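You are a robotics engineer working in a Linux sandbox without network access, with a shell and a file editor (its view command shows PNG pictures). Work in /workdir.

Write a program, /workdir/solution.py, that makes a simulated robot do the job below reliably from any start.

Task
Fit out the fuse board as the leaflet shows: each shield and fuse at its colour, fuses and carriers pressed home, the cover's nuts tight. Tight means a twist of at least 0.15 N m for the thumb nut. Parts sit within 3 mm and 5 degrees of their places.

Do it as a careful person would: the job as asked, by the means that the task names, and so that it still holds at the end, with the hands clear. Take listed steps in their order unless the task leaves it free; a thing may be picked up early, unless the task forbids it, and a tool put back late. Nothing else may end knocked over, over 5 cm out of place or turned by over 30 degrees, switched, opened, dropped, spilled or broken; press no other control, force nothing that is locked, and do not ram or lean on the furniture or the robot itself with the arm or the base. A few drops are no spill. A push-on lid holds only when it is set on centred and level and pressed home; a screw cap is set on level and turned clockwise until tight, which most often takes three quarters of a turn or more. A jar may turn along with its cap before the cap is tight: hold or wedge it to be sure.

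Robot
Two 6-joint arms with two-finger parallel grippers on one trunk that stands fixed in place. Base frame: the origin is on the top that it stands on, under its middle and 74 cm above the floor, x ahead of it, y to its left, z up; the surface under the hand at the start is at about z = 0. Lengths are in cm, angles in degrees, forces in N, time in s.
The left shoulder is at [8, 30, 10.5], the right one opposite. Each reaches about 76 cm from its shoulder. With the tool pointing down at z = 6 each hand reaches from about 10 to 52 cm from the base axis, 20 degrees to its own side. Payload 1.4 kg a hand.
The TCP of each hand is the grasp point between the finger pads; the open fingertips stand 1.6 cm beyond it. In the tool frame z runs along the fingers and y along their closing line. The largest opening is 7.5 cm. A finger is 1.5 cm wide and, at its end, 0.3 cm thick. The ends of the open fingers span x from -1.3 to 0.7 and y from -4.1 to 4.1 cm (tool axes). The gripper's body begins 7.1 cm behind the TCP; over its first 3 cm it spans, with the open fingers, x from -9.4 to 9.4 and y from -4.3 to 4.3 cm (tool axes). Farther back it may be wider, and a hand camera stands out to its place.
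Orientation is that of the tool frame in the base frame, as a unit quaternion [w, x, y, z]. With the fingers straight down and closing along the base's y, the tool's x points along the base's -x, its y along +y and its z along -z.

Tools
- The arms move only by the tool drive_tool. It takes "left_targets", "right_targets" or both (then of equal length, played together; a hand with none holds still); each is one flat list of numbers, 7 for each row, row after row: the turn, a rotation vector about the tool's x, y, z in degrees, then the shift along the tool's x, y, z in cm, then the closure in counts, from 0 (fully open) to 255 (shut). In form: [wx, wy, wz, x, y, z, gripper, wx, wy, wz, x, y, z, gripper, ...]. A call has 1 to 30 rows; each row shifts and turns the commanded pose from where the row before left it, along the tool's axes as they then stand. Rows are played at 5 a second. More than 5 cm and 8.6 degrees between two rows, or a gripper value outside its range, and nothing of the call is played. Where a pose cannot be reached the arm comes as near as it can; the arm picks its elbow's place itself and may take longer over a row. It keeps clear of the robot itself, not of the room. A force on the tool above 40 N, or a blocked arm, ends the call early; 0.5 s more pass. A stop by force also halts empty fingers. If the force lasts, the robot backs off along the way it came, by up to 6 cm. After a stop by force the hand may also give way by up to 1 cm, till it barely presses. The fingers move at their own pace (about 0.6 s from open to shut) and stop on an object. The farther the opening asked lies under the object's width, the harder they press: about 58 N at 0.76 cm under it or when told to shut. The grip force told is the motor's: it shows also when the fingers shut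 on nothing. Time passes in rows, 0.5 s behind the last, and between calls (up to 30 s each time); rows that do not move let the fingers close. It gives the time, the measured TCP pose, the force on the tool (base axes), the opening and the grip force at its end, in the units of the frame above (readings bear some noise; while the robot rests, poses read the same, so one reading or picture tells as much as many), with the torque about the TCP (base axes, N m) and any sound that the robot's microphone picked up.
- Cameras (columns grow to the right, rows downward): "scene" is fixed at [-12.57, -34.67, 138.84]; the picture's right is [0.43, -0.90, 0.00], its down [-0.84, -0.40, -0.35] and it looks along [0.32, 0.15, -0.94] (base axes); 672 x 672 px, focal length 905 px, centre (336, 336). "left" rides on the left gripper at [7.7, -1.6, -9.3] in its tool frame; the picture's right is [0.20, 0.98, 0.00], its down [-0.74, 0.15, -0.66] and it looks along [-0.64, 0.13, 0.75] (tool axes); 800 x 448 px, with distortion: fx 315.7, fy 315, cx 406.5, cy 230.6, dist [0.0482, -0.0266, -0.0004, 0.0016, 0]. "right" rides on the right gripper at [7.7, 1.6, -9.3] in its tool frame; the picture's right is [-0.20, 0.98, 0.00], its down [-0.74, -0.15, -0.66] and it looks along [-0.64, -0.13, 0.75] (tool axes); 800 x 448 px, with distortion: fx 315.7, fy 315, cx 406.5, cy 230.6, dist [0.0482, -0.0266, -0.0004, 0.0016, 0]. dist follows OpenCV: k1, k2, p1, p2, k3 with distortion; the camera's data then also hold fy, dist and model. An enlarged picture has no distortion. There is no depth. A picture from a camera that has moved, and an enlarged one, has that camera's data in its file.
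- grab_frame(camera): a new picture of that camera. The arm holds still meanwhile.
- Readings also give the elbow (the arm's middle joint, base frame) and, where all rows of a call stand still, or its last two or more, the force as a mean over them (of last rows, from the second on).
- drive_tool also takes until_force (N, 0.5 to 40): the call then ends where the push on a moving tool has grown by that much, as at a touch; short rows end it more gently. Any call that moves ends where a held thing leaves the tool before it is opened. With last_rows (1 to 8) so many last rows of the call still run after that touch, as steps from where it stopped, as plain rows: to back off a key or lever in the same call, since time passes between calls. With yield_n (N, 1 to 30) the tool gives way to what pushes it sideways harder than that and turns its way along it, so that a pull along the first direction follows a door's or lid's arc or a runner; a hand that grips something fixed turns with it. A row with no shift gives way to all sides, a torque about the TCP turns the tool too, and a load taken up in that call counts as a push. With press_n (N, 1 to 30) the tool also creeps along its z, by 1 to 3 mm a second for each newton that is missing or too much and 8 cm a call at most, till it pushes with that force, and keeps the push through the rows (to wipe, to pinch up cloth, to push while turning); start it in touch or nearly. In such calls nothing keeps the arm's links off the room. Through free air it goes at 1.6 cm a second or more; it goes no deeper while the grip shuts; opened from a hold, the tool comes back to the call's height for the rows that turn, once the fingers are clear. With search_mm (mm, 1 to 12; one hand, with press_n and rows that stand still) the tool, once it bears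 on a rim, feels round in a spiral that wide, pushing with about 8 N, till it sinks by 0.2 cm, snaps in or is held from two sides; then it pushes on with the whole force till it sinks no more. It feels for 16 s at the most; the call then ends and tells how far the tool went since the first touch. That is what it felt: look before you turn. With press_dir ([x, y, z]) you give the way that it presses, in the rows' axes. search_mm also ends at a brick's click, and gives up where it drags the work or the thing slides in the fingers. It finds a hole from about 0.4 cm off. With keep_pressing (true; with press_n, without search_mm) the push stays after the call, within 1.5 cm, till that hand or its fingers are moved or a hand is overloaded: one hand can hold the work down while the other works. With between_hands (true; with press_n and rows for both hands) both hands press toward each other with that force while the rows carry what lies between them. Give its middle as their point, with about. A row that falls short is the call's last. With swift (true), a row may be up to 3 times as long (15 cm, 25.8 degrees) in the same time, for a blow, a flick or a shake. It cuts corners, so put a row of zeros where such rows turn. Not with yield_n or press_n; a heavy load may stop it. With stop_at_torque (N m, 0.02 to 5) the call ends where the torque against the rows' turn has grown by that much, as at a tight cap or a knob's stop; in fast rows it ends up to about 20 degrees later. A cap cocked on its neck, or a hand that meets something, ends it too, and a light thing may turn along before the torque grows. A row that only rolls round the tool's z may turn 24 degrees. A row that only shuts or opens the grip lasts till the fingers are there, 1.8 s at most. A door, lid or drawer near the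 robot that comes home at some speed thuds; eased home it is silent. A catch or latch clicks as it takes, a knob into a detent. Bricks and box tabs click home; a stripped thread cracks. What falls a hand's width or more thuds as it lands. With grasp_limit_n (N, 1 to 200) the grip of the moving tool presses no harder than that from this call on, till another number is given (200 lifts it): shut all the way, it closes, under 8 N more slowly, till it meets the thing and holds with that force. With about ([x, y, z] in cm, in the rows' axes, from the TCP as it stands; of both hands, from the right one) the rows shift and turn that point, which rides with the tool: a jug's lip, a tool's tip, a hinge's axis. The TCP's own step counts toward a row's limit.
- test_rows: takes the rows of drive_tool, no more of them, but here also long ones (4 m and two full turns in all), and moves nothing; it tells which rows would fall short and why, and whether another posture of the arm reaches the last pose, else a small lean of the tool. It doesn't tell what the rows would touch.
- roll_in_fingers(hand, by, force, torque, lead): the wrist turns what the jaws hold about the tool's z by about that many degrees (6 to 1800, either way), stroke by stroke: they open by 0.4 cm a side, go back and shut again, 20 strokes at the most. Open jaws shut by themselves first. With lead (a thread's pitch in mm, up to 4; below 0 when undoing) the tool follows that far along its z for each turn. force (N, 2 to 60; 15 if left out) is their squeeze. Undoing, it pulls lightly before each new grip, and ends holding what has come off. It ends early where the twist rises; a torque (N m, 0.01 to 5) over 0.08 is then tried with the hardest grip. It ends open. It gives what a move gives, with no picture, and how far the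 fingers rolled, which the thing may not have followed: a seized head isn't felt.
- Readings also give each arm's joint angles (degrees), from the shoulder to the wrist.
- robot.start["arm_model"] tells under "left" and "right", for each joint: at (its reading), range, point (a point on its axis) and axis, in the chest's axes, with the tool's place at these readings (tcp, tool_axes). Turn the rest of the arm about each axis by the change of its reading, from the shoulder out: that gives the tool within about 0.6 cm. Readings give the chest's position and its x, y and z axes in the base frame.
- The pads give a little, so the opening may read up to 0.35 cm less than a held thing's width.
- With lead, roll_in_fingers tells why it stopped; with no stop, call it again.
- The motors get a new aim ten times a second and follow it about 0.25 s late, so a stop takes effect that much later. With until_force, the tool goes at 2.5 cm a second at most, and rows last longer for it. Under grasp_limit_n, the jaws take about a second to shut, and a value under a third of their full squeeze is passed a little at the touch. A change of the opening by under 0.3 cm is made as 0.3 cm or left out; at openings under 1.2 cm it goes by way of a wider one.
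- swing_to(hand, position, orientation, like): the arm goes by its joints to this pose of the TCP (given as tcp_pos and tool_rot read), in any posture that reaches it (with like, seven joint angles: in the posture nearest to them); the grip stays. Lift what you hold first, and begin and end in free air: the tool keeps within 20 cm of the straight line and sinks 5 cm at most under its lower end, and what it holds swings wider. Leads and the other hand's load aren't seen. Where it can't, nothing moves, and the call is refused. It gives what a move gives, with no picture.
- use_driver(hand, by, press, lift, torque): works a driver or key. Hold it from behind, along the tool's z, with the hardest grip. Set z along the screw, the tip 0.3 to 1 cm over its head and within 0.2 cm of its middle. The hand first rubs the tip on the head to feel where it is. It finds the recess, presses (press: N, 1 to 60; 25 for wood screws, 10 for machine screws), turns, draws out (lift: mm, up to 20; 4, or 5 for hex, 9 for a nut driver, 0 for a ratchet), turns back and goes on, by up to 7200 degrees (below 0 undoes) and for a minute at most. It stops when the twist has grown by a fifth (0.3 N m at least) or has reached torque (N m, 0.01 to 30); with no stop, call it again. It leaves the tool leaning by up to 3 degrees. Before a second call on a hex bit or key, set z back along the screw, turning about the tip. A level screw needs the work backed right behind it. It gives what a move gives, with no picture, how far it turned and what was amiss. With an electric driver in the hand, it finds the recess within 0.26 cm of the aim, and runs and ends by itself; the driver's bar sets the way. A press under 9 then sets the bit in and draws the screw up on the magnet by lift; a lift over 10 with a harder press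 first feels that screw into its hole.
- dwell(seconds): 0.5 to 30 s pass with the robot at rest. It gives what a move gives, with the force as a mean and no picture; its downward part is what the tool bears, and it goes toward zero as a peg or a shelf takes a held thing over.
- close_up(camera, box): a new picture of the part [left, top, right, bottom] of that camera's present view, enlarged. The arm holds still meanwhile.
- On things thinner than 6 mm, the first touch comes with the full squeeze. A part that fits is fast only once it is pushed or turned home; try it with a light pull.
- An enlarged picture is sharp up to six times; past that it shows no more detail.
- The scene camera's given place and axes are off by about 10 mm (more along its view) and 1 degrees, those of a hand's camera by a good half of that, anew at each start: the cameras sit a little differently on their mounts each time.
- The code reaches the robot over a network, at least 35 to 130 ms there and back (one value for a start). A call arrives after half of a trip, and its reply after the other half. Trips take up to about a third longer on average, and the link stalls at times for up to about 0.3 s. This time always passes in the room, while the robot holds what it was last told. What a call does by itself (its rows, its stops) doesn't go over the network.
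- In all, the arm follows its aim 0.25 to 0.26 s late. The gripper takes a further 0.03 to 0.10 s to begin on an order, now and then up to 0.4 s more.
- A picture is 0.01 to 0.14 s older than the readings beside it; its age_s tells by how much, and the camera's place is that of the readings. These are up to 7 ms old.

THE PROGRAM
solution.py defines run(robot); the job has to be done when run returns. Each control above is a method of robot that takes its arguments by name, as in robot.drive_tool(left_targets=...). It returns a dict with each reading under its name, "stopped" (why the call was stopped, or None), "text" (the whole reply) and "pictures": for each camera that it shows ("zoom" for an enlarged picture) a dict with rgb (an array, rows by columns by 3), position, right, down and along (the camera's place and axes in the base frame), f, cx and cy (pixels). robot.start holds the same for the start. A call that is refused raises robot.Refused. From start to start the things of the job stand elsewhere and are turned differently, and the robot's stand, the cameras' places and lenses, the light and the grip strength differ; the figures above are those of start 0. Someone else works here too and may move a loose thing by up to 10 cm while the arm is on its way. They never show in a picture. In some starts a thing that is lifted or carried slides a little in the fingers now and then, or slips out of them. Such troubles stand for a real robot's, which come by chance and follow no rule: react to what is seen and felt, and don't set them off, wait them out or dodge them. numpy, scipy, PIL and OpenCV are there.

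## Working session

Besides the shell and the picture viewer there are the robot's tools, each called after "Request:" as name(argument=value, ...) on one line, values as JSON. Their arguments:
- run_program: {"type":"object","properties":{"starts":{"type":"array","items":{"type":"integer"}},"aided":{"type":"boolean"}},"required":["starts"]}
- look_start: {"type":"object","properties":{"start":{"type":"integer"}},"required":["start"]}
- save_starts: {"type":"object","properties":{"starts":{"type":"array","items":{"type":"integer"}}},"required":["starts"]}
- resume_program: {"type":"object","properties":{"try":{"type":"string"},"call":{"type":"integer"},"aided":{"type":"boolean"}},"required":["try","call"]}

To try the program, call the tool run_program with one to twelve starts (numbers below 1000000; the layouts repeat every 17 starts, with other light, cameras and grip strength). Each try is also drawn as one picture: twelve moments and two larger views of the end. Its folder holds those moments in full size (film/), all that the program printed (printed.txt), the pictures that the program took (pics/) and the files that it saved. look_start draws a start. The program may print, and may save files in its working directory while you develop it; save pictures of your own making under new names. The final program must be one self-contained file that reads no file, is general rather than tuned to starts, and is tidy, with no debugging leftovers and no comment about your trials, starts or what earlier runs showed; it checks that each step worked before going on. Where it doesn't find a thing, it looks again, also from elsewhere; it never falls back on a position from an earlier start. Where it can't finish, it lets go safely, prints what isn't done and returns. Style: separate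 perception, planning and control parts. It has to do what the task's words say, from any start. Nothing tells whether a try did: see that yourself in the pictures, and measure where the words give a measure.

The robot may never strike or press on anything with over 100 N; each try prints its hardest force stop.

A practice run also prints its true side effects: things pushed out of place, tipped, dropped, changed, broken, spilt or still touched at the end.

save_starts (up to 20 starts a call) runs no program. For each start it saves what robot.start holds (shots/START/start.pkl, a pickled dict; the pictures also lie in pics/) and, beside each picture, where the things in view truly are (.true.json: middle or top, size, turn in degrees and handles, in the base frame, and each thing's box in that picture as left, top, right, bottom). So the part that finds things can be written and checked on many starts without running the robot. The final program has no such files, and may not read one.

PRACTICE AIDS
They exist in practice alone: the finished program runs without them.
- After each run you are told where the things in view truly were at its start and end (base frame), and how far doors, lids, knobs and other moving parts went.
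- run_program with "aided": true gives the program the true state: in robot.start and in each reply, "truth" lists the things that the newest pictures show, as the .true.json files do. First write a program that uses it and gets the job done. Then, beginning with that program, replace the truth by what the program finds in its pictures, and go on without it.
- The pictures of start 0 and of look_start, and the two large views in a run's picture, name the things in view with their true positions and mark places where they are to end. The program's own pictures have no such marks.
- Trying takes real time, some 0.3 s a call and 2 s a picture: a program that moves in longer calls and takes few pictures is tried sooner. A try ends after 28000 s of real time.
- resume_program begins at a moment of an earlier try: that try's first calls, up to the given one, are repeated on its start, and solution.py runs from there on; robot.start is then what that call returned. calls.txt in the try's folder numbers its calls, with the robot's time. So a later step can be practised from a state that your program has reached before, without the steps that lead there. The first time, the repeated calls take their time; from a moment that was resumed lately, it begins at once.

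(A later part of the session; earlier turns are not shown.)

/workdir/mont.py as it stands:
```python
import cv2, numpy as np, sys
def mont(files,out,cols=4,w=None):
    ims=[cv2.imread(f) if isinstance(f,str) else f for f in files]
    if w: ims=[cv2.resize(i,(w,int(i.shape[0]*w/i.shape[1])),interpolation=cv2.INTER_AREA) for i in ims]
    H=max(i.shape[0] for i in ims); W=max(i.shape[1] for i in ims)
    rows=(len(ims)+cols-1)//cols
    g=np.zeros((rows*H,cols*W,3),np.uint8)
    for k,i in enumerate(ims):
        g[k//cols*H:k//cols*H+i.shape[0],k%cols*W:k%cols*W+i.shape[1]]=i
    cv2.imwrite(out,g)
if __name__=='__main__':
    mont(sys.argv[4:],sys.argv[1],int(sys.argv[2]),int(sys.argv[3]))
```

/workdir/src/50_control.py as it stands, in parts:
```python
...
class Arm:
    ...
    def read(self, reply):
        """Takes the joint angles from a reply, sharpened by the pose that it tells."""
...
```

```bash
cd /workdir && cat src/38_scout.py && cat dev/t45.py && cat dev/fl.py
```

```text
KNOWN = spread_of(0.15, 0.15, 0.15, 0.6, 0.6, 0.6)
IN_HAND = spread_of(0.4, 0.4, 0.4, 6, 6, 6)
LEVEL = spread_of(0.4, 0.4, 0.4, 0.02, 0.02, 5)
SQUARE = spread_of(0.4, 0.4, 0.4, 0.02, 0.02, 0.02)
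# Angles by which a thing may have turned between the pads, and how much better its fit has to be to believe that.
SWIVELS = (([0], 0.08), ((-16, -8, 8, 16), 0.1), ((-45, -35, -25, 25, 35, 45), 0.2))


def zoom_for(arm, place, size):
    """The enlargement at which something size cm across fills most of the hand camera's picture."""
    return float(np.clip(1.1 * norm(place - (arm.tool @ arm.mount)[:3, 3]) / size, 1, 4.5))


class Scout:
    """Takes the pictures, and keeps the world and the calibration in line with them."""

    def __init__(self, robot, world, arms):
        self.robot, self.world, self.arms = robot, world, arms
        self.scene_pose = camera_pose(robot.start["pictures"]["scene"])

    def overview(self):
        """A sharp picture from the scene camera."""
        whole = self.robot.grab_frame(camera="scene")["pictures"]["scene"]
        part = whole["rgb"].shape[0] // 3
        view = stitch(whole, [[self.robot.close_up(camera="scene", box=[x, y, x + part, y + part])["pictures"]["zoom"]
                               for x in range(0, 3 * part, part)] for y in range(0, 3 * part, part)])
        view.pose = self.scene_pose
        view.blocks = MAST + [body for arm in self.arms for body in [arm.kin.plate(), arm.kin.column()] + arm.bodies()]
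        return view

    def align(self, views, seen):
        """Corrects the scene camera's pose by the board, which its views show at seen."""
        board = self.world.board
        found = fit(views, BOARD.shape, board, camera_doubt(self.scene_pose, board, 1.5), 0.3, start=seen)
        self.scene_pose = board @ inverse(found.pose) @ self.scene_pose
        for view in views:
            view.pose = self.scene_pose

    def fingers(self, arm):
        """Measures how the hand's camera sits, by the fingers at three openings."""
        shots = []
        for width, zoom in ((WIDEST, 1.0), (4.5, 1.6), (2.0, 2.5)):
            arm.open_to(width)
            shots.append((arm.look(zoom, carry(arm.tool, -Z)), round(arm.opening, 2)))
        mount, score = find_mount(shots, arm.nominal_mount)
        if score > 0.6:
            arm.mount = mount
        return score > 0.6

    @staticmethod
    def learn(arm, views, found, height=None):
        """Lets the calibration learn from a fit, and gives the fit's pose as it then stands."""
        relative = inverse(views[0].pose) @ found.pose
        arm.learn(views, found, height)
        return views[0].pose @ relative

    def board(self, arm, spot=None, doubt=1.0, enough=0.5, blocks=()):
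        """The board's pose as the arm sees it from where it is, the sharpest round a spot on the board."""
        guess = self.world.board
        views = [arm.look(zoom_for(arm, guess[:3, 3], 26), guess[:3, 3])]
        if spot is not None:
            place = carry(guess, spot)
            views.append(arm.look(zoom_for(arm, place, 9), place))
        found = find_board(views, guess, doubt, self.world.fitted_bodies() + arm.load() + list(blocks))
        if found.score < enough:
            raise Setback("the board doesn't show where it should")
        seen = self.learn(arm, views, found)
        trust = KNOWN @ np.linalg.inv(KNOWN + 4 * found.spread)    # what the views leave open stays as it is known
        return stepped(self.world.board, trust @ step_between(self.world.board, seen))

    def thing(self, arm, thing, radius, anew=False):
        """Measures a loose thing within radius of its place, anew if it may lie otherwise. Tells if it is there."""
        kind, search, bearer = thing.kind, SEARCHES[thing.kind.family], self.world.bearer(thing)
        if bearer:
            self.thing(arm, bearer, radius)
        view = arm.look(zoom_for(arm, thing.place, 2 * (kind.half.max() + radius)), thing.place)
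        fuse, level, grain = kind.family == "fuse", thing.place[2] - kind.rise(thing.pose), min(search.grain, 0.12)
        blocks = self.world.shapes(thing) if fuse and slope(thing.pose) > kind.flat else self.world.fixtures()
        if thing.toppled:
            found = locate([view], kind.toppled_shape, [thing.pose], radius, ANY_TURN, blocks, 1, grain)
            found = vetted(view, kind, found, blocks)
        else:
            poses = [stepped(thing.pose, (0, 0, 0, 0, 0, yaw)) for yaw in ((0,) if kind is NUT else (0, -6, 6))]
            found = spot_kind(view, kind, poses, radius, blocks, 3, grain)
        if found.score < 0.8:
            spread = ANY_SLOPE if fuse else ROUGHLY_FLAT
            others = [fit([view], kind.shape, thing.pose, spread, reach, blocks) for reach in (0.15, 0.4)]
            others = [vetted(view, kind, other, blocks) for other in others]
            others += [identify(view, kind, found.pose[:3, 3], thing.place[2] - kind.height, blocks)] if fuse else []
            found = best_of([found] + others)
        upset = kind in self.world.upset
        if anew and kind.falls and (upset and not thing.toppled or (upset or kind is CARRIER) and found.score < 0.8):
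            found = best_of([found, identify(view, kind, thing.place, level, blocks, upset=True)])
        if found.score < search.enough + 0.04:
            return False
        flat = slope(straightened(kind, found.pose)) < kind.flat
        if flat and fuse:
            lying = upright(found.pose[:3, 3], bearing(found.pose[:3, 1]) - 90)
            found = fit([view], kind.shape, lying, LEVEL, 0.1, blocks)
        elif flat and abs(found.pose[2, 3] - kind.height) < 0.9:
            found = found._replace(pose=self.learn(arm, [view], found, kind.height))
        doubt = kind.depth_doubt + 0.3 * fuse + 0.8 * toppled(kind, found.pose)
        thing.take(self.world.grounded(kind, found, view, doubt))
        return True

    def beside_board(self, arm, thing):
        """Looks at the board if a thing lies so near it that the room between them matters."""
        if clearance(thing.place[None], BOARD.shape.bodies(self.world.board), 20) < thing.kind.half.max() + 2:
            with contextlib.suppress(Setback):
                self.board(arm, carry(inverse(self.world.board), thing.place), enough=0.7)

    def surroundings(self, arm, place, radius):
        """Looks for loose things within radius of a place."""
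        view = arm.look(zoom_for(arm, place, 1.6 * radius), place)
        view.blocks += arm.load(margin=0.8)
        self.world.observe(view, place, radius)

    def board_top(self, arm):
        """Looks for loose things that lie on the board."""
        with contextlib.suppress(Setback):
            self.board(arm)
        for cover in self.world.loose(COVER):
            if cover.score <= 0.2:
                view = arm.look(1.0)
                found = spot_fallen_cover(view, cover.pose, self.world.fixtures())
                if found.score * ramp(view.share(COVER.shape, found.pose, self.world.fixtures()), 0.2, 0.5) > 0.55:
                    return cover.take(found)
        for place in carry(self.world.board, [(x, 0, BOARD_TOP) for x in (-5, 5)]):
            view = arm.look(zoom_for(arm, place, 15), place)
            for level in (BOARD_TOP, 6.6, 8.8):
                self.world.observe(view, place, 8, level)

    def everything(self, arm):
        """Looks for loose things in all that the hand's camera shows, quarter by quarter."""
        for across, down in itertools.product((-0.6, 0.6), (-0.35, 0.35)):
            view = arm.look(1.7, carry(arm.tool @ arm.mount, np.array([across, down, 1]) * 20))
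            self.world.observe(view, view.eye, 40)

    def held(self, arm):
        """Measures how the thing in the hand sits, also where it has slid. Tells whether it is still held."""
        kind, tool = arm.held.kind, arm.tool
        hold = arm.hold if arm.askew else squared(kind, arm.hold)
        if not 0.55 * arm.width < arm.opening < arm.width + 0.8:
            return False
        guess, ends = tool @ hold, kind.family == "fuse"
        if arm.held.toppled or ends and not by_the_ends(hold):    # the fingers hide it
            return True
        view = arm.look(zoom_for(arm, guess[:3, 3], 2 * kind.half.max() + 1.5), guess[:3, 3])
        spread = SQUARE if ends or kind is NUT else IN_HAND
        found = best_of(fit([view], kind.shape, pose, spread, reach)
                        for pose in (guess, tool @ arm.hold)[:1 if ends else 2] for reach in (0.12, 0.3))
        for angles, margin in SWIVELS[:1 if ends else None]:
            if found.score < 0.78:
                poses = [tool @ frame(hold[:3, 3], turn(Y * angle) @ hold[:3, :3]) for angle in angles]
                other = locate([view], kind.shape, poses, 1.6, spread, (), len(poses), 0.08, tool[:3, 1])
                shown, usual = (len(view.contour(kind.shape, pose).index) for pose in (other.pose, guess))
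                if other.score * ramp(shown, 0, 0.75 * usual + 1) > max(found.score, 0.5) + margin:
                    found = other
        if found.score > 0.5:
            across = unit(np.cross(guess[:3, 3] - view.eye, tool[:3, 1]))
            if arm.droop is None or abs(across @ (found.pose[:3, 3] - guess[:3, 3])) < 0.2:
                arm.droop = np.clip(found.pose[2, 3] - guess[2, 3], -kind.depth_doubt, kind.depth_doubt)
            arm.hold = inverse(tool) @ found.pose
            self.deepen(arm, arm.droop)
        return True

    @staticmethod
    def deepen(arm, drop):
        """Takes the held thing to hang lower than it seemed, on the same line of sight."""
        pose = arm.tool @ arm.hold
        sight = pose[:3, 3] - (arm.tool @ arm.mount)[:3, 3]
        arm.hold = inverse(arm.tool) @ shifted(pose, sight * drop / max(-sight[2], 3))

    def seated(self, arm, thing, home):
        """How a thing that was let go at its home is shifted and turned from there; None if it doesn't show."""
        kind = thing.kind
        try:
            board = self.board(arm, home[:3, 3], blocks=[solid.at(self.world.board @ home) for solid in kind.solids])
        except Setback:
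            return None
        home = board @ (upright(home[:3, 3], 0) if kind.family == "fuse" else home)
        view = arm.look(zoom_for(arm, home[:3, 3], 2 * kind.half.max() + 2.5), home[:3, 3])
        sight = np.abs(carry(inverse(home), view.eye)[:2])
        turns = (8, 0.02, 4) if kind.family == "fuse" else (2, 2, 2)
        spread = spread_of(*np.where(sight == sight.max(), 0.005, 0.3), 0.3, *turns)
        blocks = self.world.fixtures() if kind.family in ("shield", "carrier") else []
        poses = [raised(home, height) for height in (0, 0.35, 0.7)]
        if kind.family == "fuse":
            poses += [stepped(home, (0, 0, 0.35, tilt, 0, 0)) for tilt in (-12, 12)]
        found = best_of(fit([view], kind.shape, pose, spread, 0.15, blocks) for pose in poses)
        if found.score < 0.5 or kind.family == "fuse" and not stands_out(view, kind, found):
            return None
        thing.take(found)
        return step_between(home, found.pose)
import sys,re,glob,ast,numpy as np
H={'white':(.3175,1.15),'blue':(.52,1.3),'red':(.635,1.45),'green':(.835,1.75)}
rows=[]
for d in sorted(glob.glob('/workdir/runs/0[67]*')):
    try: L=open(d+'/log.txt').read().split('\n')
    except: continue
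    last=None
    for l in L:
        if '>> seated' in l: last=l
        if 'checkpoint' in l and 'fuse' in l and last and '[([' in last and 'None' not in last:
            c=last.split()[3]; t=ast.literal_eval(last[last.index('[(['):])[0]
            o=np.array(re.search(r'fuse \[([^\]]*)\]',last).group(1).split(),float)
            r,h=H[c]; roll=np.radians(t[2]); exp=2*r*(abs(np.cos(roll))+abs(np.sin(roll)))
            rows.append((c,d[-12:],o,t[3][1]-t[3][0]-exp,t))
for c in H:
    R=[r for r in rows if r[0]==c]; a=np.abs([r[2][3] for r in R]); print(c,len(R),'tilt seen pct',np.percentile(a,[50,80,90,95,100]).round(1),'z',np.percentile([r[2][2] for r in R],[0,10,50,90,100]))
    for r in R:
        if abs(r[2][3])>5 or r[3]>.2: print('   ',r[1],r[2],'%.2f'%r[3],r[4])
import sys,pickle; sys.path.insert(0,'/workdir/dev')
from sol import *
np.set_printoptions(precision=2,suppress=True,linewidth=200)
def load(run,names=None,lo=0,hi=99999):
    f=open('/workdir/runs/%s/fits.pkl'%run,'rb')
    while True:
        try: x=pickle.load(f)
        except EOFError: return
        if (names is None or x[0] in names) and lo<=x[1]<=hi: yield x
def views(x):
    out=[]
    for png,f,c,p,b in x[4]:
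        raw=cv2.imdecode(png,1); v=View(raw,f,c,p,b); v.raw=raw; out.append(v)
    return out
def draw(v,items,tag=''):
    im=np.ascontiguousarray(v.raw[...,::-1]).copy()
    for k,(shape,pose) in enumerate(items):
        for u in v.pixels(carry(pose,v.contour(shape,pose).points)): cv2.circle(im,tuple(u.round().astype(int).tolist()),2,[(255,0,255),(0,255,0),(255,255,0)][k%3],-1)
    cv2.putText(im,tag,(5,22),0,.7,(0,255,255),2); return im
```

```bash
cd /workdir && cat src/30_vision.py && sed -n 1,140p dev/harness.py
```

```text
# ======================================================================================
# Perception
# ======================================================================================

Fit = namedtuple("Fit", "pose spread score")
Edges = namedtuple("Edges", "view points normals targets weights found")


def spread_of(*deviations):
    return np.diag(np.square(np.array(deviations, float)))


def best_of(fits):
    return max(fits, key=lambda found: found.score, default=Fit(np.eye(4), None, 0.0))


def camera_pose(picture):
    return frame(picture["position"], squared_up(np.column_stack([picture[k] for k in ("right", "down", "along")])))


class View:
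    """A picture without distortion, with the place of its camera and the bodies that stand in its way."""

    def __init__(self, rgb, focal, centre, pose, blocks=()):
        self.log = np.add(rgb, 8, dtype=np.float32)
        np.log(cv2.GaussianBlur(self.log, (0, 0), 0.8, dst=self.log), out=self.log)
        self.size = np.array(rgb.shape[1::-1])
        self.focal, self.centre = focal, np.array(centre) - 0.5
        self.pose, self.blocks = pose, list(blocks)

    @property
    def eye(self):
        return self.pose[:3, 3]

    def local(self, points):
        return (np.asarray(points, float) - self.eye) @ self.pose[:3, :3]

    def project(self, local):
        return local[..., :2] * (self.focal / np.maximum(local[..., 2:], 1e-3)) + self.centre.astype(local.dtype)

    def pixels(self, points):
        return self.project(self.local(points))

    def scale(self, point):
        """Pixels to a cm at a point."""
        return self.focal / max(self.local(point)[2], 2.0)

    def ground(self, pixel, height):
        """The point at a height that shows at a pixel; far away where the pixel looks above it."""
        ray = self.pose[:3, :3] @ np.r_[(pixel - self.centre) / self.focal, 1]
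        return self.eye + ray * (height - self.eye[2]) / min(ray[2], -0.02)

    def shows(self, points, blocks=(), border=3):
        pixels = self.pixels(points)
        shown = ((pixels > border) & (pixels < self.size - 1 - border)).all(1) & (self.local(points)[:, 2] > 2)
        shown[shown] = ~hidden(self.blocks + list(blocks), self.eye, points[shown], 0.03)
        return shown

    def sample(self, pixels):
        """The logarithm of the colour at some pixels."""
        pixels = pixels.astype(np.float32)
        return cv2.remap(self.log, pixels[..., 0], pixels[..., 1], cv2.INTER_LINEAR, borderMode=cv2.BORDER_REPLICATE)

    def colours(self, points):
        return self.sample(self.pixels(points)[None])[0]

    def contour(self, shape, pose, blocks=()):
        """The samples of a shape that show in this picture, in the shape's frame."""
        outline = shape.outline(carry(inverse(pose), self.eye))
        shown = self.shows(carry(pose, outline.points), blocks)
        return Outline(*(column[shown] for column in outline))

    def share(self, shape, pose, blocks):
        """How much of a shape's contour shows."""
        whole = shape.outline(carry(inverse(pose), self.eye))
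        return len(self.contour(shape, pose, blocks).index) / max(len(whole.index), 1)

    def rates(self, pose, points, normals):
        """Pixels that points of a thing move along normals with each shift and turn of the thing."""
        local = self.local(carry(pose, points))
        depth = local[:, 2:]
        rate = np.hstack([normals / depth, -dot(normals, local[:, :2])[:, None] / depth ** 2]) * self.focal
        rate = rate @ self.pose[:3, :3].T @ pose[:3, :3]
        return np.hstack([rate, np.radians(np.cross(points, rate))])


def find_edges(view, shape, pose, reach, blocks):
    """Looks across a shape's contour, reach pixels each way, for the edges of the picture."""
    index, points, outward = view.contour(shape, pose, blocks)
    if len(index) == 0:
        return None
    pixels = view.pixels(carry(pose, points))
    tangents = unit(view.pixels(carry(pose, points + 0.01 * shape.along[index])) - pixels)
    normals = tangents[:, ::-1] * (1, -1)
    normals *= np.where(dot(normals, view.pixels(carry(pose, points + 0.01 * outward)) - pixels) < 0, -1, 1)[:, None]
    offsets = np.arange(-reach - 1, reach + 2)
    lines = pixels[:, None] + normals[:, None] * offsets[:, None]
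    colours = sum(np.exp(view.sample(lines + tangents[:, None] * side)) for side in (-1.5, 0, 1.5)) / 3
    change, step, offsets = (colours[:, :-2] - colours[:, 2:]) / 2, shape.step[index], offsets[1:-1]
    strength = np.where(step.any(1)[:, None], dot(change, step[:, None]), np.linalg.norm(change, axis=2))
    pale = (step[:, :2].min(1) > 0.5)[:, None]    # in shade, white and cream may be darker than what lies behind them
    strength = np.maximum(strength, -0.4 * change.sum(2) * pale)
    strength = np.maximum(strength, dot(change, (step - step.mean(1, keepdims=True))[:, None]))
    middle = strength[:, 1:-1]
    peaks = np.where((middle > strength[:, :-2]) & (middle >= strength[:, 2:]), middle, 0)
    best = np.argmax(np.sqrt(np.maximum(peaks, 0)) * np.exp(-0.5 * (offsets[1:-1] / reach) ** 2), axis=1)
    rows = np.arange(len(index))
    before, peak, after = (strength[rows, best + k] for k in range(3))
    shift = offsets[best + 1] + np.clip(0.5 * (before - after) / np.minimum(before - 2 * peak + after, -1e-6), -1, 1)
    found = peaks[rows, best] > 2.5
    return Edges(view, points, normals, pixels + normals * shift[:, None], shape.weight[index],
                 found * np.clip(peak / 8, 0, 1))


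def misses(edges, pose):
    return dot(edges.targets - edges.view.pixels(carry(pose, edges.points)), edges.normals)


def fit(views, shape, guess, spread, reach, blocks=(), start=None):
    """Lays a shape onto the edges in some pictures.

    The guess may be off as the covariance spread says; edges are sought within reach cm of it. The
    score is the share of the contour that an edge bears out.
    """
    pose, prior = guess if start is None else start, np.linalg.inv(spread)
    scales = [view.scale(pose[:3, 3]) for view in views]
    reaches = [reach]
    while reaches[-1] * max(scales) > 4:
        reaches.append(reaches[-1] * 0.6)
    for reach in reaches + reaches[-1:]:
        spans = [max(3, round(reach * scale)) for scale in scales]
        seen = [(find_edges(view, shape, pose, span, blocks), span) for view, span in zip(views, spans)]
        seen = [(edges, span) for edges, span in seen if edges]
        if not seen:
            return Fit(guess, spread, 0.0)
        for lap in range(4):
            matrix, pull = prior.copy(), -prior @ step_between(guess, pose)
            for edges, span in seen:
                miss, rates = misses(edges, pose), edges.view.rates(pose, edges.points, edges.normals)
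                slack = max(0.8, span * 0.5 * 0.6 ** lap)
                weights = edges.weights * edges.found / (1 + (miss / slack) ** 2) ** 2 / slack ** 2
                matrix += rates.T @ (rates * weights[:, None])
                pull += rates.T @ (weights * miss)
            pose = stepped(pose, np.linalg.solve(matrix, pull))
    agreed = total = 0
    for edges, _ in seen:
        close = np.abs(misses(edges, pose)) < max(1.0, 0.03 * edges.view.scale(pose[:3, 3]))
        agreed += edges.weights @ (close & (edges.found > 0))
        total += edges.weights.sum()
    step = step_between(guess, pose)
    likely = step @ prior @ step < 60
    return Fit(pose, np.linalg.inv(matrix), likely * agreed / (total + 3))


def scan(view, shape, poses, radius, blocks=(), grain=0.15, normal=Z):
    """Slides a shape from each pose over the plane with the given normal, within radius cm.

    Gives (contrast, pose) for the place where the colours inside and outside its contour differ most
    in the expected way, the best first.
    """
    results = []
    for pose in poses:
        index, points, outward = view.contour(shape, pose, blocks)
        known = shape.step[index].any(1)
        if known.sum() < 8:
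            continue
        index, points, outward = index[known], carry(pose, points[known]), outward[known] @ pose[:3, :3].T
        place = pose[:3, 3]
        gap = max(grain, 1.5 / view.scale(place))
        span = np.arange(-math.ceil(radius / gap / 1.2), math.ceil(radius / gap / 1.2) + 1) * gap * 1.2
        shifts = grid(span, span) @ circle(normal, 4)[:2]
        slides = (shifts @ view.pose[:3, :3]).astype(np.float32)[:, None]
        inner, outer = (view.sample(view.project(view.local(points + outward * side).astype(np.float32) + slides))
                        for side in (-gap, gap))
        weights = shape.weight[index]
        contrast = np.tanh(dot(inner - outer, shape.step[index]) / 0.25) @ weights / (weights.sum() + 6)
        best = np.argmax(contrast)
        results.append((contrast[best], shifted(pose, shifts[best])))
    return sorted(results, key=lambda result: -result[0])


def locate(views, shape, poses, radius, spread, blocks=(), tries=2, grain=0.15, normal=Z):
    """Scans the first picture from some poses and fits the shape at the best places."""
    fits = [fit(views, shape, pose, spread, 2 * grain, blocks)
            for contrast, pose in scan(views[0], shape, poses, radius, blocks, grain, normal)[:tries] if contrast > 0.2]
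    return max(fits, key=lambda found: found.score, default=Fit(poses[0], spread, 0.0))


def climb(views, shape, found, nudges, spread, blocks, good):
    """Fits anew from beside a fit, for as long as that does better and the score isn't good."""
    while found.score < good:
        best = best_of(fit(views, shape, stepped(found.pose, nudge), spread, 0.5, blocks) for nudge in nudges)
        if best.score < found.score + 0.02:
            break
        found = best
    return found
import sol, os, pickle, time, sys
from sol import *
np.set_printoptions(precision=2,suppress=True,linewidth=220)
S=dict(n=0,calls=0,truth=None,robot=None,last=None,pics=True)
LOG=open('log.txt','a')
def log(*a): print('[%d]'%S['calls'],*a,file=LOG,flush=True)
class Spy:
    def __init__(s,r): s.r=r; s.start=r.start; s.Refused=r.Refused
    def __getattr__(s,n):
        f=getattr(s.r,n)
        def g(**k):
            o=f(**k); S['calls']+=1; S['last']=o
            if o.get('truth') is not None: S['truth']=o['truth']
            if o.get('sound') or o.get('stopped'): log('   ..',n,'sound:',o.get('sound'),'stopped:',o.get('stopped'),o.get('left_ft_force'),o.get('right_ft_force'))
            elif any(w in o['text'] for w in('click','thud','crack','sound')): log('   ..',n,[l for l in o['text'].split('\n') if any(w in l for w in('click','thud','crack','sound'))])
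            return o
        return g
FITS=[]
_fit=sol.fit
def fit_(views,shape,*a,**k):
    f=_fit(views,shape,*a,**k); FITS.append((views,shape,f,k.get('blocks',a[3] if len(a)>3 else ()),[v.pose for v in views])); return f
sol.fit=fit_
def snap(tag,view,items=()):
    if not S['pics']: return
    os.makedirs('dbg',exist_ok=True); im=np.ascontiguousarray(view.raw[...,::-1])
    for shape,pose,blocks in items:
        for u in view.pixels(carry(pose,view.contour(shape,pose,blocks).points)): cv2.circle(im,tuple(u.round().astype(int).tolist()),1,(255,0,255),-1)
    cv2.putText(im,'%d %s'%(S['calls'],tag),(5,22),0,.7,(0,255,255),2); S['n']+=1
    cv2.imwrite('dbg/%04d_%02d_%s.jpg'%(S['calls'],S['n']%100,tag.split()[0]),im,[1,85])
def wrap_scout(name):
    f=getattr(Scout,name)
    def g(self,arm,*a,**k):
        FITS.clear()
        try: return f(self,arm,*a,**k)
        finally:
            if name=='thing': FITS[:]=[x for x in FITS if x[1] in a[0].kind.looks+[a[0].kind.toppled_shape]]
            if FITS:
                views,shape,b,blocks,poses=max([x for x in FITS if name=='board' or x[1] is not BOARD.shape] or FITS,key=lambda x:x[2].score)
                for v,p in zip(views,poses):
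                    keep=v.pose; v.pose=p; snap('%s %.2f'%(name,b.score),v,[(shape,b.pose,blocks)]); v.pose=keep
                extra=''
                with open('fits.pkl','ab') as fh: pickle.dump((name,S['calls'],arm.side,next((k.name for k in LOOSE+[BOARD] if k.shape is shape),None),[(cv2.imencode('.png',v.raw)[1],v.focal,v.centre+.5,p,v.blocks) for v,p in zip(views,poses)],b,blocks,arm.tool,arm.opening),fh)
                if name=='board': extra='off %s'%step_between(self.world.board,views[0].pose@inverse(poses[0])@b.pose)+' B %s'%self.world.calibration.state[36:]
                if name=='thing': extra='%s -> %s %.0f %.0f %.2f'%(a[0].kind.name,a[0].place,slope(a[0].pose),bearing(a[0].pose[:3,0]),a[0].score)
                if name=='held': extra='grip %s w %.2f'%(np.r_[inverse(arm.hold)[:3,3],turn_of(DOWN.T@inverse(arm.hold)[:3,:3])],arm.opening)
                log('  ',name,arm.side[0],'%.2f'%b.score,b.pose[:3,3],'slope %.1f'%slope(b.pose),'yaw %.1f'%bearing(b.pose[:3,0]),extra)
    setattr(Scout,name,g)
for n in('board','thing','held','seated'): wrap_scout(n)
def true(name,near=None):
    tt=[t for t in S['truth'] or [] if t['name']==name]
    if near is not None and tt: tt=[min(tt,key=lambda t:norm(np.array(t['centre'])-near))]
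    return [(t['centre'],t.get('yaw',t.get('turn')),t.get('tilt'),t.get('foot_top_z')) for t in tt]
NAME=lambda k:{'shield':k.colour+' fuse shield','fuse':k.colour+' cartridge fuse','carrier':'fuse carrier','cover':'fuse cover','nut':'thumb nut','rest':'fuse rest'}[k.family]
def checkpoint(job,tag):
    keep=job.robot
    for o in (job,job.scout,*job.arms): o.robot=None
    pickle.dump((job,S['calls'],keep.start,[LOOSE.index(t.kind) for t in job.world.things]),open('cp_%s.pkl'%tag,'wb'))
    for o in (job,job.scout,*job.arms): o.robot=keep
    log('checkpoint',tag)
def restore(path,robot):
    job,S['calls'],start,kinds=pickle.load(open(path,'rb')); r=Spy(robot); r.start=start
    for o in (job,job.scout,*job.arms): o.robot=r
    for t,k in zip(job.world.things,kinds): t.kind=LOOSE[k]
    for a in job.arms: a.__dict__.setdefault('askew',False); a.__dict__.setdefault('usual_lag',{way: np.array([0.2, 0.45, 0.5, 0.45, 0.25, 0.35]) for way in (-1, 1)})
    job.world.misses=[]; job.search=None; job.begun=[]; job.asides=itertools.cycle((0,-14,7,-7)); job.world.__dict__.setdefault('upset',set()); job.world.upset={k for k in LOOSE if k.name in {u.name for u in job.world.upset}}
    return job

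sol.ATTEMPTS=9
sol.print=lambda *a: log('!!',*a)
_obs=World.observe
def obs(self,view,*a,**k):
    before={t:(t.place.copy(),t.score) for t in self.things}; t0=time.time(); _obs(self,view,*a,**k)
    ch=['%s %s %.2f'%(t.kind.name,t.place.round(1).tolist(),t.score) for t in self.loose() if t not in before or norm(before[t][0]-t.place)>1 or abs(before[t][1]-t.score)>.3]
    snap('observe',view,[(t.kind.shape,t.pose,()) for t in self.known()]); log('   observe %.1fs'%(time.time()-t0),'; '.join(ch))
World.observe=obs
_choose=Planner.choose
def choose(self,*a):
    t,m=_choose(self,*a); log('   choose',t.kind.name,t.place,m.arm.side,'cost %.1f'%m.cost,'open %.1f'%m.opening,'skew',m.grip.skew,'lean %.0f'%(180-slope(t.pose@m.grip.pose)),'direct' if m.goal is not None else 'relay'); return t,m
Planner.choose=choose

_vi=View.__init__
def vi(self,rgb,*a,**k): _vi(self,rgb,*a,**k); self.raw=rgb
View.__init__=vi

def wrap_arm(name):
    f=getattr(Arm,name)
    def g(self,*a,**k):
        o=f(self,*a,**k); log('   %s'%name,'' if o is None else '%.2f'%o,'z %.2f'%self.tool[2,3],'F',self.force,'w',self.opening); return o
    setattr(Arm,name,g)
for n in('lower','press','shut'): wrap_arm(n)
_follow=Arm.follow
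def follow(self,path,pace=3.5,*a,**k):
    a0,j0=self.aim+self.push,self.joints
    _follow(self,path,pace,*a,**k)
    with open('lag.pkl','ab') as fh: pickle.dump((S['calls'],self.side,a0,j0,self.aim,self.joints,self.heading,self.held.kind.name if self.held else None,[sys._getframe(i).f_code.co_name for i in range(1,6)],step_between(self.kin.pose(path[-1]),self.tool)),fh)
Arm.follow=follow
_seated=Scout.seated
def seated(self,arm,thing,home):
    o=_seated(self,arm,thing,home); log('>> seated',thing.kind.name,o,true(NAME(thing.kind),carry(self.world.board,home[:3,3]))); return o
Scout.seated=seated
_tighten=Job.tighten
def tighten(self,arm,*a):
    t0=arm.twist; TW.clear(); o=_tighten(self,arm,*a); log('   tighten',t0,'->',TW,o); return o
Job.tighten=tighten

TW=[]
_glide=Arm.glide
def glide(self,*a,**k):
    try: return _glide(self,*a,**k)
    finally: TW.append(self.twist if self.closure==255 else '|'); del TW[:-80]
Arm.glide=glide
_screw=Job.screw_down
def screw(self,arm,place):
    TW.clear()
    try: return _screw(self,arm,place)
    finally: pass
Job.screw_down=screw
_tg=Job.tighten
def tg(self,arm,*a):
    log('   strokes',[t for t in TW if t!='|']); return _tg(self,arm,*a)
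Job.tighten=tg
_route=Planner.route
def route(self,arm,goal):
    try: return _route(self,arm,goal)
    except Setback:
        keep=arm.robot
        for a in self.arms: a.robot=None
        pickle.dump((self,arm.side,goal),open('route_%d.pkl'%S['calls'],'wb'))
        for a in self.arms: a.robot=keep
        raise
Planner.route=route
```

```bash
cd /workdir && grep -n "seated\|checkpoint\|!!" runs/074_start152/log.txt | sed -n 1,40p | cut -c1-260; grep -n "def stands_out" -A22 src/34_detect.py; grep -n "fuse" src/22_things.py | head -30
```

```text
10:[56] checkpoint survey
32:[133] !! Trying again: the left arm didn't get where it was sent
42:[164] !! Trying again: the board doesn't show where it should
59:[244]    seated r 0.96 [ 30.78 -25.36   4.72] slope 0.6 yaw -91.7 
60:[244] >> seated white shield [-0.   -0.04  0.01 -0.01 -0.57 -0.12] [([32.5, -24.9, 4.7], -90.0, 0, [4.2, 5.2])]
61:[244] checkpoint whiteshield
76:[303]    seated r 0.94 [ 30.67 -28.78   4.78] slope 1.3 yaw -91.3 
77:[303] >> seated blue shield [ 0.   -0.02  0.04  0.98 -0.82  0.2 ] [([32.5, -28.3, 4.7], 90.0, 0, [4.2, 5.2])]
78:[303] checkpoint blueshield
93:[358]    seated r 0.86 [ 30.74 -32.11   4.82] slope 2.0 yaw -91.3 
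94:[358] >> seated red shield [ 0.    0.04  0.06  1.19 -1.41 -0.03] [([32.5, -31.7, 4.7], 90.0, 0, [4.2, 5.2])]
95:[358] checkpoint redshield
109:[408]    seated r 0.69 [ 30.63 -35.53   4.7 ] slope 0.6 yaw -91.3 
110:[408] >> seated green shield [-0.    0.05 -0.02 -0.2  -0.3   0.01] [([32.6, -35.1, 4.7], 90.0, 0, [4.2, 5.2])]
111:[408] checkpoint greenshield
133:[484]    seated r 0.79 [ 30.83 -25.52   6.85] slope 7.3 yaw -94.2 
134:[484] >> seated white fuse [-0.    0.    0.44 -7.21 -0.28 -2.78] [([32.2, -24.9, 6.9], -95.0, 116, [6.4, 7.4])]
139:[499]    seated r 0.53 [ 30.96 -25.37   6.92] slope 14.8 yaw -91.6 
140:[499] >> seated white fuse [  0.     0.08   0.47 -14.82  -0.04  -0.35] [([32.2, -24.9, 6.6], -124.0, 115, [5.8, 7.4])]
142:[504]    seated r 0.58 [ 30.93 -25.37   6.46] slope 13.9 yaw -90.8 
143:[504] >> seated white fuse [ -0.     0.09   0.03 -13.92   0.06   0.52] [([32.2, -24.9, 6.6], -124.0, 115, [5.8, 7.4])]
144:[504] checkpoint whitefuse
171:[594]    seated r 0.93 [ 30.73 -28.77   6.85] slope 5.9 yaw -88.0 
172:[594] >> seated blue fuse [-0.   -0.09  0.25 -5.68 -0.    3.17] [([32.5, -28.3, 6.9], 90.0, 1, [6.4, 7.5])]
178:[610]    seated r 0.78 [ 30.92 -28.82   6.66] slope 1.5 yaw -90.0 
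179:[610] >> seated blue fuse [-0.   -0.03  0.   -1.54  0.    1.08] [([32.5, -28.3, 6.7], 90.0, 2, [6.1, 7.2])]
180:[610] checkpoint bluefuse
200:[679]    seated r 0.87 [ 30.73 -32.15   7.12] slope 5.9 yaw -88.5 
201:[679] >> seated red fuse [-0.   -0.06  0.38 -5.84 -0.    2.69] [([32.5, -31.7, 7.2], 90.0, 4, [6.5, 7.9])]
207:[695]    seated r 0.85 [ 30.86 -32.19   6.79] slope 4.7 yaw -88.3 
208:[695] >> seated red fuse [ 0.   -0.04  0.03 -4.66  0.    2.7 ] [([32.5, -31.7, 6.8], 90.0, 2, [6.1, 7.4])]
209:[695] checkpoint redfuse
229:[762]    seated r 0.90 [ 30.56 -35.53   7.02] slope 4.7 yaw -88.6 
230:[762] >> seated green fuse [-0.   -0.09  0.06 -4.47 -0.    2.57] [([32.5, -35.1, 7.0], 91.0, 128, [5.9, 8.2])]
235:[777]    seated r 0.86 [ 30.72 -35.61   6.99] slope 3.7 yaw -89.4 
236:[777] >> seated green fuse [-0.   -0.08  0.   -3.81 -0.    1.71] [([32.5, -35.1, 7.0], 90.0, 129, [5.8, 8.1])]
237:[777] checkpoint greenfuse
257:[842]    seated r 0.87 [ 30.97 -25.39   6.77] slope 1.0 yaw -91.3 
258:[842] >> seated carrier [ 0.    0.01 -0.    0.2  -1.14 -0.02] [([32.5, -24.9, 6.8], -90.0, 0, [5.2, 8.4])]
259:[842] checkpoint whitecarrier
166:def stands_out(view, kind, found):
167-    """Whether a fuse's fit has the fuse's colour against the board, which fills most of the view."""
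168-    step = np.median(body_colours(view, kind, found), axis=0) - np.median(view.log[::8, ::8], axis=(0, 1))
169-    return step @ unit(np.array(TINTS[kind.colour])) > (0.55 if kind.colour == "white" else 0.12)
170-
171-
172-def spot_kind(view, kind, poses, radius, blocks, tries, grain):
173-    """The best fit of a kind of thing within radius of some poses, whichever way the light makes it look."""
174-    spread = ANY_SLOPE if kind.family == "fuse" else ROUGHLY_FLAT
175-    found = best_of(locate([view], shape, poses, radius, spread, blocks, tries, grain) for shape in kind.looks)
176-    return vetted(view, kind, found, blocks)
177-
178-
179-def spot_upset(view, kind, falls, spot, level, blocks):
180-    """The best fit of a thing that lies near a spot, turned by one of falls. A nut's hub that shows makes it surer."""
181-    search, fits = SEARCHES[kind.family], []
182-    for fall, half in itertools.product(falls, (0, 180)):
183-        place = view.ground(view.pixels(spot), level + kind.rise(turn(fall)))
184-        poses = [frame(place, turn(Z * yaw) @ turn(fall)) for yaw in range(half, half + 180, 12)]
185-        found = locate([view], kind.toppled_shape, poses, search.radius, ANY_TURN, blocks, 3, search.grain)
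186-        hub = kind is NUT and unit(view.eye - place) @ found.pose[:3, 2] < -0.2
187-        fits.append(found._replace(score=found.score * (1.1 if hub else 0.95)))
188-    return vetted(view, kind, best_of(fits), blocks)
38:    """How far above its seat a fuse lies on its clips before it is pressed in."""
75:def fuse_shape(colour):
136:    """The side plates and end tabs between which a fuse lies in the rest, in the fuse's frame."""
163:        self.name = "%s %s" % (colour, family) if family in ("shield", "fuse") else family
165:        self.depth_doubt = 0.7 if family in ("fuse", "nut") else 0    # the height of small things can't be told so well
181:FUSES = [Kind("fuse", colour, fuse_shape(colour), np.array(FUSE_SIZES[colour])[[0, 1, 0]]) for colour in COLOURS]
```

```bash
cd /workdir && cat > dev/t46.py <<'E'
import sys,re,glob,ast,numpy as np
rows=[]
for d in sorted(glob.glob('/workdir/runs/0[67]*')):
    try: L=open(d+'/log.txt').read().split('\n')
    except: continue
    last=None;sc=None
    for l in L:
        if '   seated ' in l: sc=float(l.split()[3])
        if '>> seated' in l: last=l
        if 'checkpoint' in l and 'fuse' in l and last and '[([' in last and 'None' not in last:
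            c=last.split()[3]
            o=np.array(re.search(r'fuse \[([^\]]*)\]',last).group(1).split(),float)
            rows.append((c,d[-12:],last.split()[0],sc,o))
for c in('white','blue','red','green'):
    R=[r for r in rows if r[0]==c]; print(c,len(R),np.percentile([r[3] for r in R],[0,5,10,25,50,90]))
    for r in R:
        if r[3]<.68: print('    ',*r[1:])
E
python3 dev/t46.py; sed -n 20,100p src/22_things.py; python3 mont.py v/a.png 3 640 $(ls runs/074_start152/dbg/* | grep -E "/(0484|0499|0504)_.*seated")
```

```text
white 47 [0.58  0.756 0.78  0.845 0.89  0.93 ]
     074_start152 [504] 0.58 [ -0.     0.09   0.03 -13.92   0.06   0.52]
blue 46 [0.72   0.7325 0.74   0.78   0.83   0.895 ]
red 46 [0.76   0.7625 0.775  0.81   0.83   0.865 ]
green 45 [0.73  0.81  0.82  0.83  0.85  0.886]
CARRIER_HALF = np.array([1.36, 2.3, 1.59])
COVER_HALF = np.array([9.6, 3.47, 2.6])
COVER_PLATE = 0.85
NUT_HALF = np.array([1.05, 1.05, 0.7])
REST_HALF = np.array([7.5, 2.8, 1.15])
CRADLES = [(x, 0, 0.75) for x in (-5.4, -1.8, 1.8, 5.4)]
CRADLE_FLOOR = 1.265
FUSE_SIZES = {"white": (0.3175, 1.15), "blue": (0.52, 1.3), "red": (0.635, 1.45), "green": (0.835, 1.75)}
# The turns by which a thing that was dropped may topple, and those by which it may lean on something.
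FALLS = {"shield": [Y * 90, X * 90], "carrier": [Y * 90, X * 90], "nut": [Y * 90, Y * 180]}
LEANS = {"shield": [Y * 45, X * 25], "carrier": [Y * 30, X * 30]}


def slot_x(slot):
    return (slot - 1.5) * SLOT_PITCH


def mouth(kind):
    """How far above its seat a fuse lies on its clips before it is pressed in."""
    return 0.35 + 0.6 * kind.half[0]


def board_shape():
    shape = Shape()
    for slot, step in enumerate([(1, 1, 1), (-0.1, 0.35, 0.93), (1, 0, 0), (-0.2, 0.95, 0.2)]):
        x = slot_x(slot)
        shape.patch((x - 1.3, -5.52), (x + 1.3, -4.71), BOARD_TOP + 0.02, (12, 4), step)
        shape.box((x - 1, -1.9, BOARD_TOP - 1), (x + 1, 1.9, PEDESTAL_TOP), (5, 8, 0), ANY, 0.2, False, weight=0.3)
    shape.box((-12.11, -7.5, 0.1), (16.93, 7.5, 1.14), (40, 24, 2), (0.3, -0.2, -0.9), 0.15)
    shape.box((-10.18, -5.76, 1.14), (14.96, 5.76, BOARD_TOP), (40, 20, 4), (-1, -0.9, -0.6), 0.46)
    shape.box((10.9, -3, BOARD_TOP), (13.9, 3, 5.11), (8, 16, 2), (1, 1, 0.8), 0.12)
    shape.box((11.8, -1.79, 5.11), (12.97, -0.44, 6.14), (4, 4, 2), (0, -1, -0.8), 0.15)
    for x in (-STUD_X, STUD_X):
        shape.rod((x, 0, BOARD_TOP), (x, 0, PILLAR_TOP), 0.56, 10, ANY)
        shape.rim((x, 0, PILLAR_TOP), Z, 0.56, 16, ANY, 0.05)
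        shape.rod((x, 0, PILLAR_TOP), (x, 0, STUD_TOP - 0.1), 0.25, 6, ANY)
    return shape


def shield_shape(colour):
    shape, step = Shape(), TINTS[colour]
    (width, length, height), inner_width, inner_length, radius = SHIELD_HALF, 1.07, 1.97, 0.08
    shape.box(-SHIELD_HALF, SHIELD_HALF, (12, 20, 4), step, radius, solid=False)
    for sign in (-1, 1):
        xs, ys = sorted((sign * inner_width, sign * width)), sorted((sign * inner_length, sign * length))
        shape.solids.append(Solid.box((xs[0], -length, -height), (xs[1], length, height)))
        shape.solids.append(Solid.box((-width, ys[0], -height), (width, ys[1], height)))
        x, y = sign * (inner_width + radius), sign * (inner_length + radius)
        for up in (-1, 1):
            z = up * (height - radius)
            shape.edge((x, -inner_length, z), (x, inner_length, z), Z * up, -X * sign, 14, step, radius)
            shape.edge((-inner_width, y, z), (inner_width, y, z), Z * up, -Y * sign, 8, step, radius)
    return shape


def fuse_shape(colour):
    shape, step = Shape(), TINTS[colour]
    radius, length = FUSE_SIZES[colour]
    body = length - 0.5
    shape.rod(-Y * body, Y * body, radius - 0.02, 14, step)
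    for way in (-Y, Y):
        shape.rod(way * body, way * length, radius, 3, ANY, 0.5)
        shape.rim(way * length, way, radius, 24, ANY, 0.05, weight=0.5)
        shape.band(way * body, way, radius, 28, step)
    return shape


def carrier_shape():
    shape = Shape()
    shape.box(-CARRIER_HALF, CARRIER_HALF, (12, 20, 14), TINTS["cream"], 0.08)
    return shape


def cover_shape():
    """The cover is clear; its dark frames, its handle and its holes show."""
    shape, step = Shape(), (-0.3, -0.68, -0.68)
    length, width, height = COVER_HALF
    shape.box((-length, -width, 0.71), (length, width, COVER_PLATE), (30, 12, 0), step, 0.03, False, False)
    shape.patch((-9.02, -2.89), (9.02, 2.89), COVER_PLATE, (30, 10), step, -1)
    shape.box((-2.465, -0.565, COVER_PLATE), (2.465, 0.565, height), (14, 4, 4), step, 0.15)
    for sign in (-1, 1):
```

View /workdir/v/a.png

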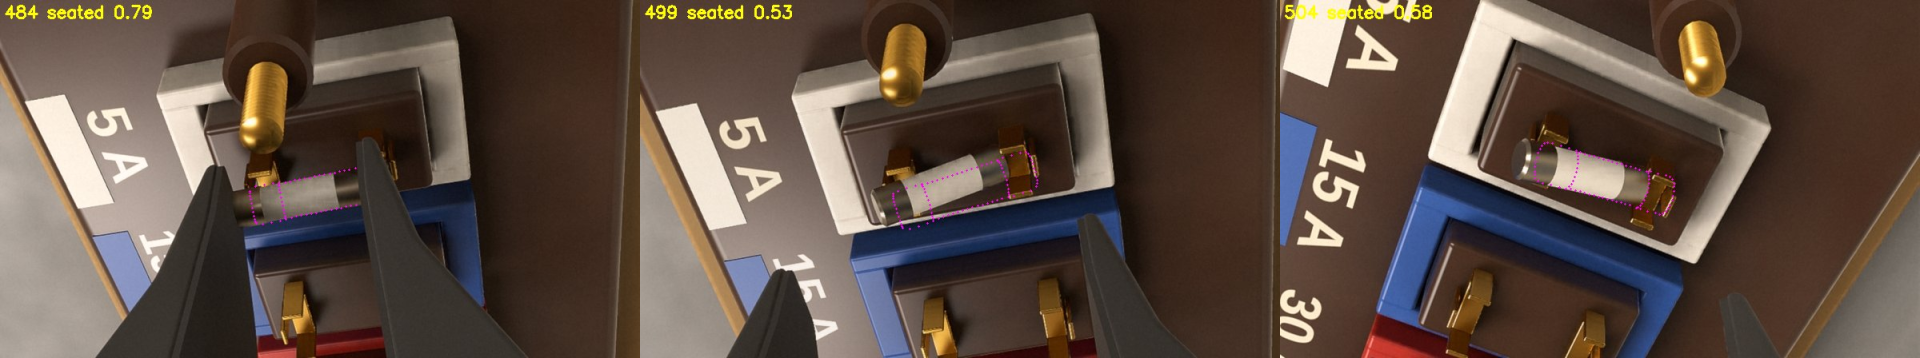

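```bash
cd /workdir && sed -n 111,134p runs/074_start152/log.txt | cut -c1-220; python3 mont.py v/a.png 3 640 $(ls runs/074_start152/dbg/* | grep -E "/04[4-8][0-9]_.*(held|board)" | tail -9)
```

```text
[408] checkpoint greenshield
[408] == white fuse t 0
[408]    choose white fuse [29.81 -0.25  0.32] right cost 4.4 open 3.3 skew 0 lean 5 direct
[416]    observe 1.2s 
[417]    thing r 0.93 [29.71 -0.25 -0.02] slope 4.3 yaw 161.4 white fuse -> [29.83 -0.31  0.32] 0 160 0.71
[420]    thing r 0.93 [29.7  -0.33  0.09] slope 3.7 yaw 161.4 white fuse -> [29.81 -0.39  0.32] 0 160 0.80
[422]    thing r 0.95 [29.7  -0.32  0.1 ] slope 3.8 yaw 161.4 white fuse -> [29.8  -0.38  0.32] 0 160 0.81
[427]    lower 1.65 z 1.82 F [0.4 0.1 4. ] w 3.28
[432]    shut  z 2.23 F [-0.63 -0.78 -0.01] w 2.2
[437]    shut  z 2.06 F [-0.25 -1.35  0.02] w 2.2
[439]    held r 0.81 [29.62 -0.32  2.64] slope 0.4 yaw 160.2 grip [-0.03  0.01  1.45  0.    5.04 -0.  ] w 2.20
[448]    board r 0.78 [ 30.65 -30.46  -0.05] slope 0.2 yaw -91.4 off [-0.   -0.03 -0.03  0.    0.13 -0.  ] B [ 30.7  -30.48 -91.37]
[449]    held r 0.90 [ 30.64 -25.62   8.09] slope 5.2 yaw -91.3 grip [-0.04 -0.01  1.45 -0.    5.04  0.  ] w 2.20
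[454]    board r 0.77 [ 30.67 -30.48  -0.04] slope 0.2 yaw -91.4 off [ 0.   -0.02 -0.03  0.    0.14  0.01] B [ 30.71 -30.48 -91.37]
[455]    held r 0.81 [ 30.83 -25.17   8.18] slope 4.7 yaw -91.4 grip [-0.02  0.03  1.45  0.    5.04 -0.  ] w 2.20
[465]    lower 1.18 z 8.38 F [ 0.  -1.3  4.4] w 2.2
[468]    board r 0.77 [ 30.67 -30.51  -0.01] slope 0.1 yaw -91.3 off [ 0.02 -0.02 -0.   -0.06  0.01  0.03] B [ 30.71 -30.48 -91.36]
[469]    held r 0.92 [ 30.77 -25.67   7.22] slope 4.7 yaw -91.3 grip [-0.08 -0.    1.5  -0.    5.04  0.  ] w 2.20
[479]    press  z 8.22 F [ 1.51  1.32 13.46] w 2.2
[480]    press  z 8.13 F [ 0.85  0.3  17.52] w 2.2
[481]    press  z 8.32 F [0.31 1.06 1.39] w 2.2
[483]    board r 0.73 [ 30.63 -30.68  -0.05] slope 0.2 yaw -91.5 off [ 0.14 -0.04 -0.03 -0.1   0.01 -0.09] B [ 30.73 -30.48 -91.34]
[484]    seated r 0.79 [ 30.83 -25.52   6.85] slope 7.3 yaw -94.2 
[484] >> seated white fuse [-0.    0.    0.44 -7.21 -0.28 -2.78] [([32.2, -24.9, 6.9], -95.0, 116, [6.4, 7.4])]
```

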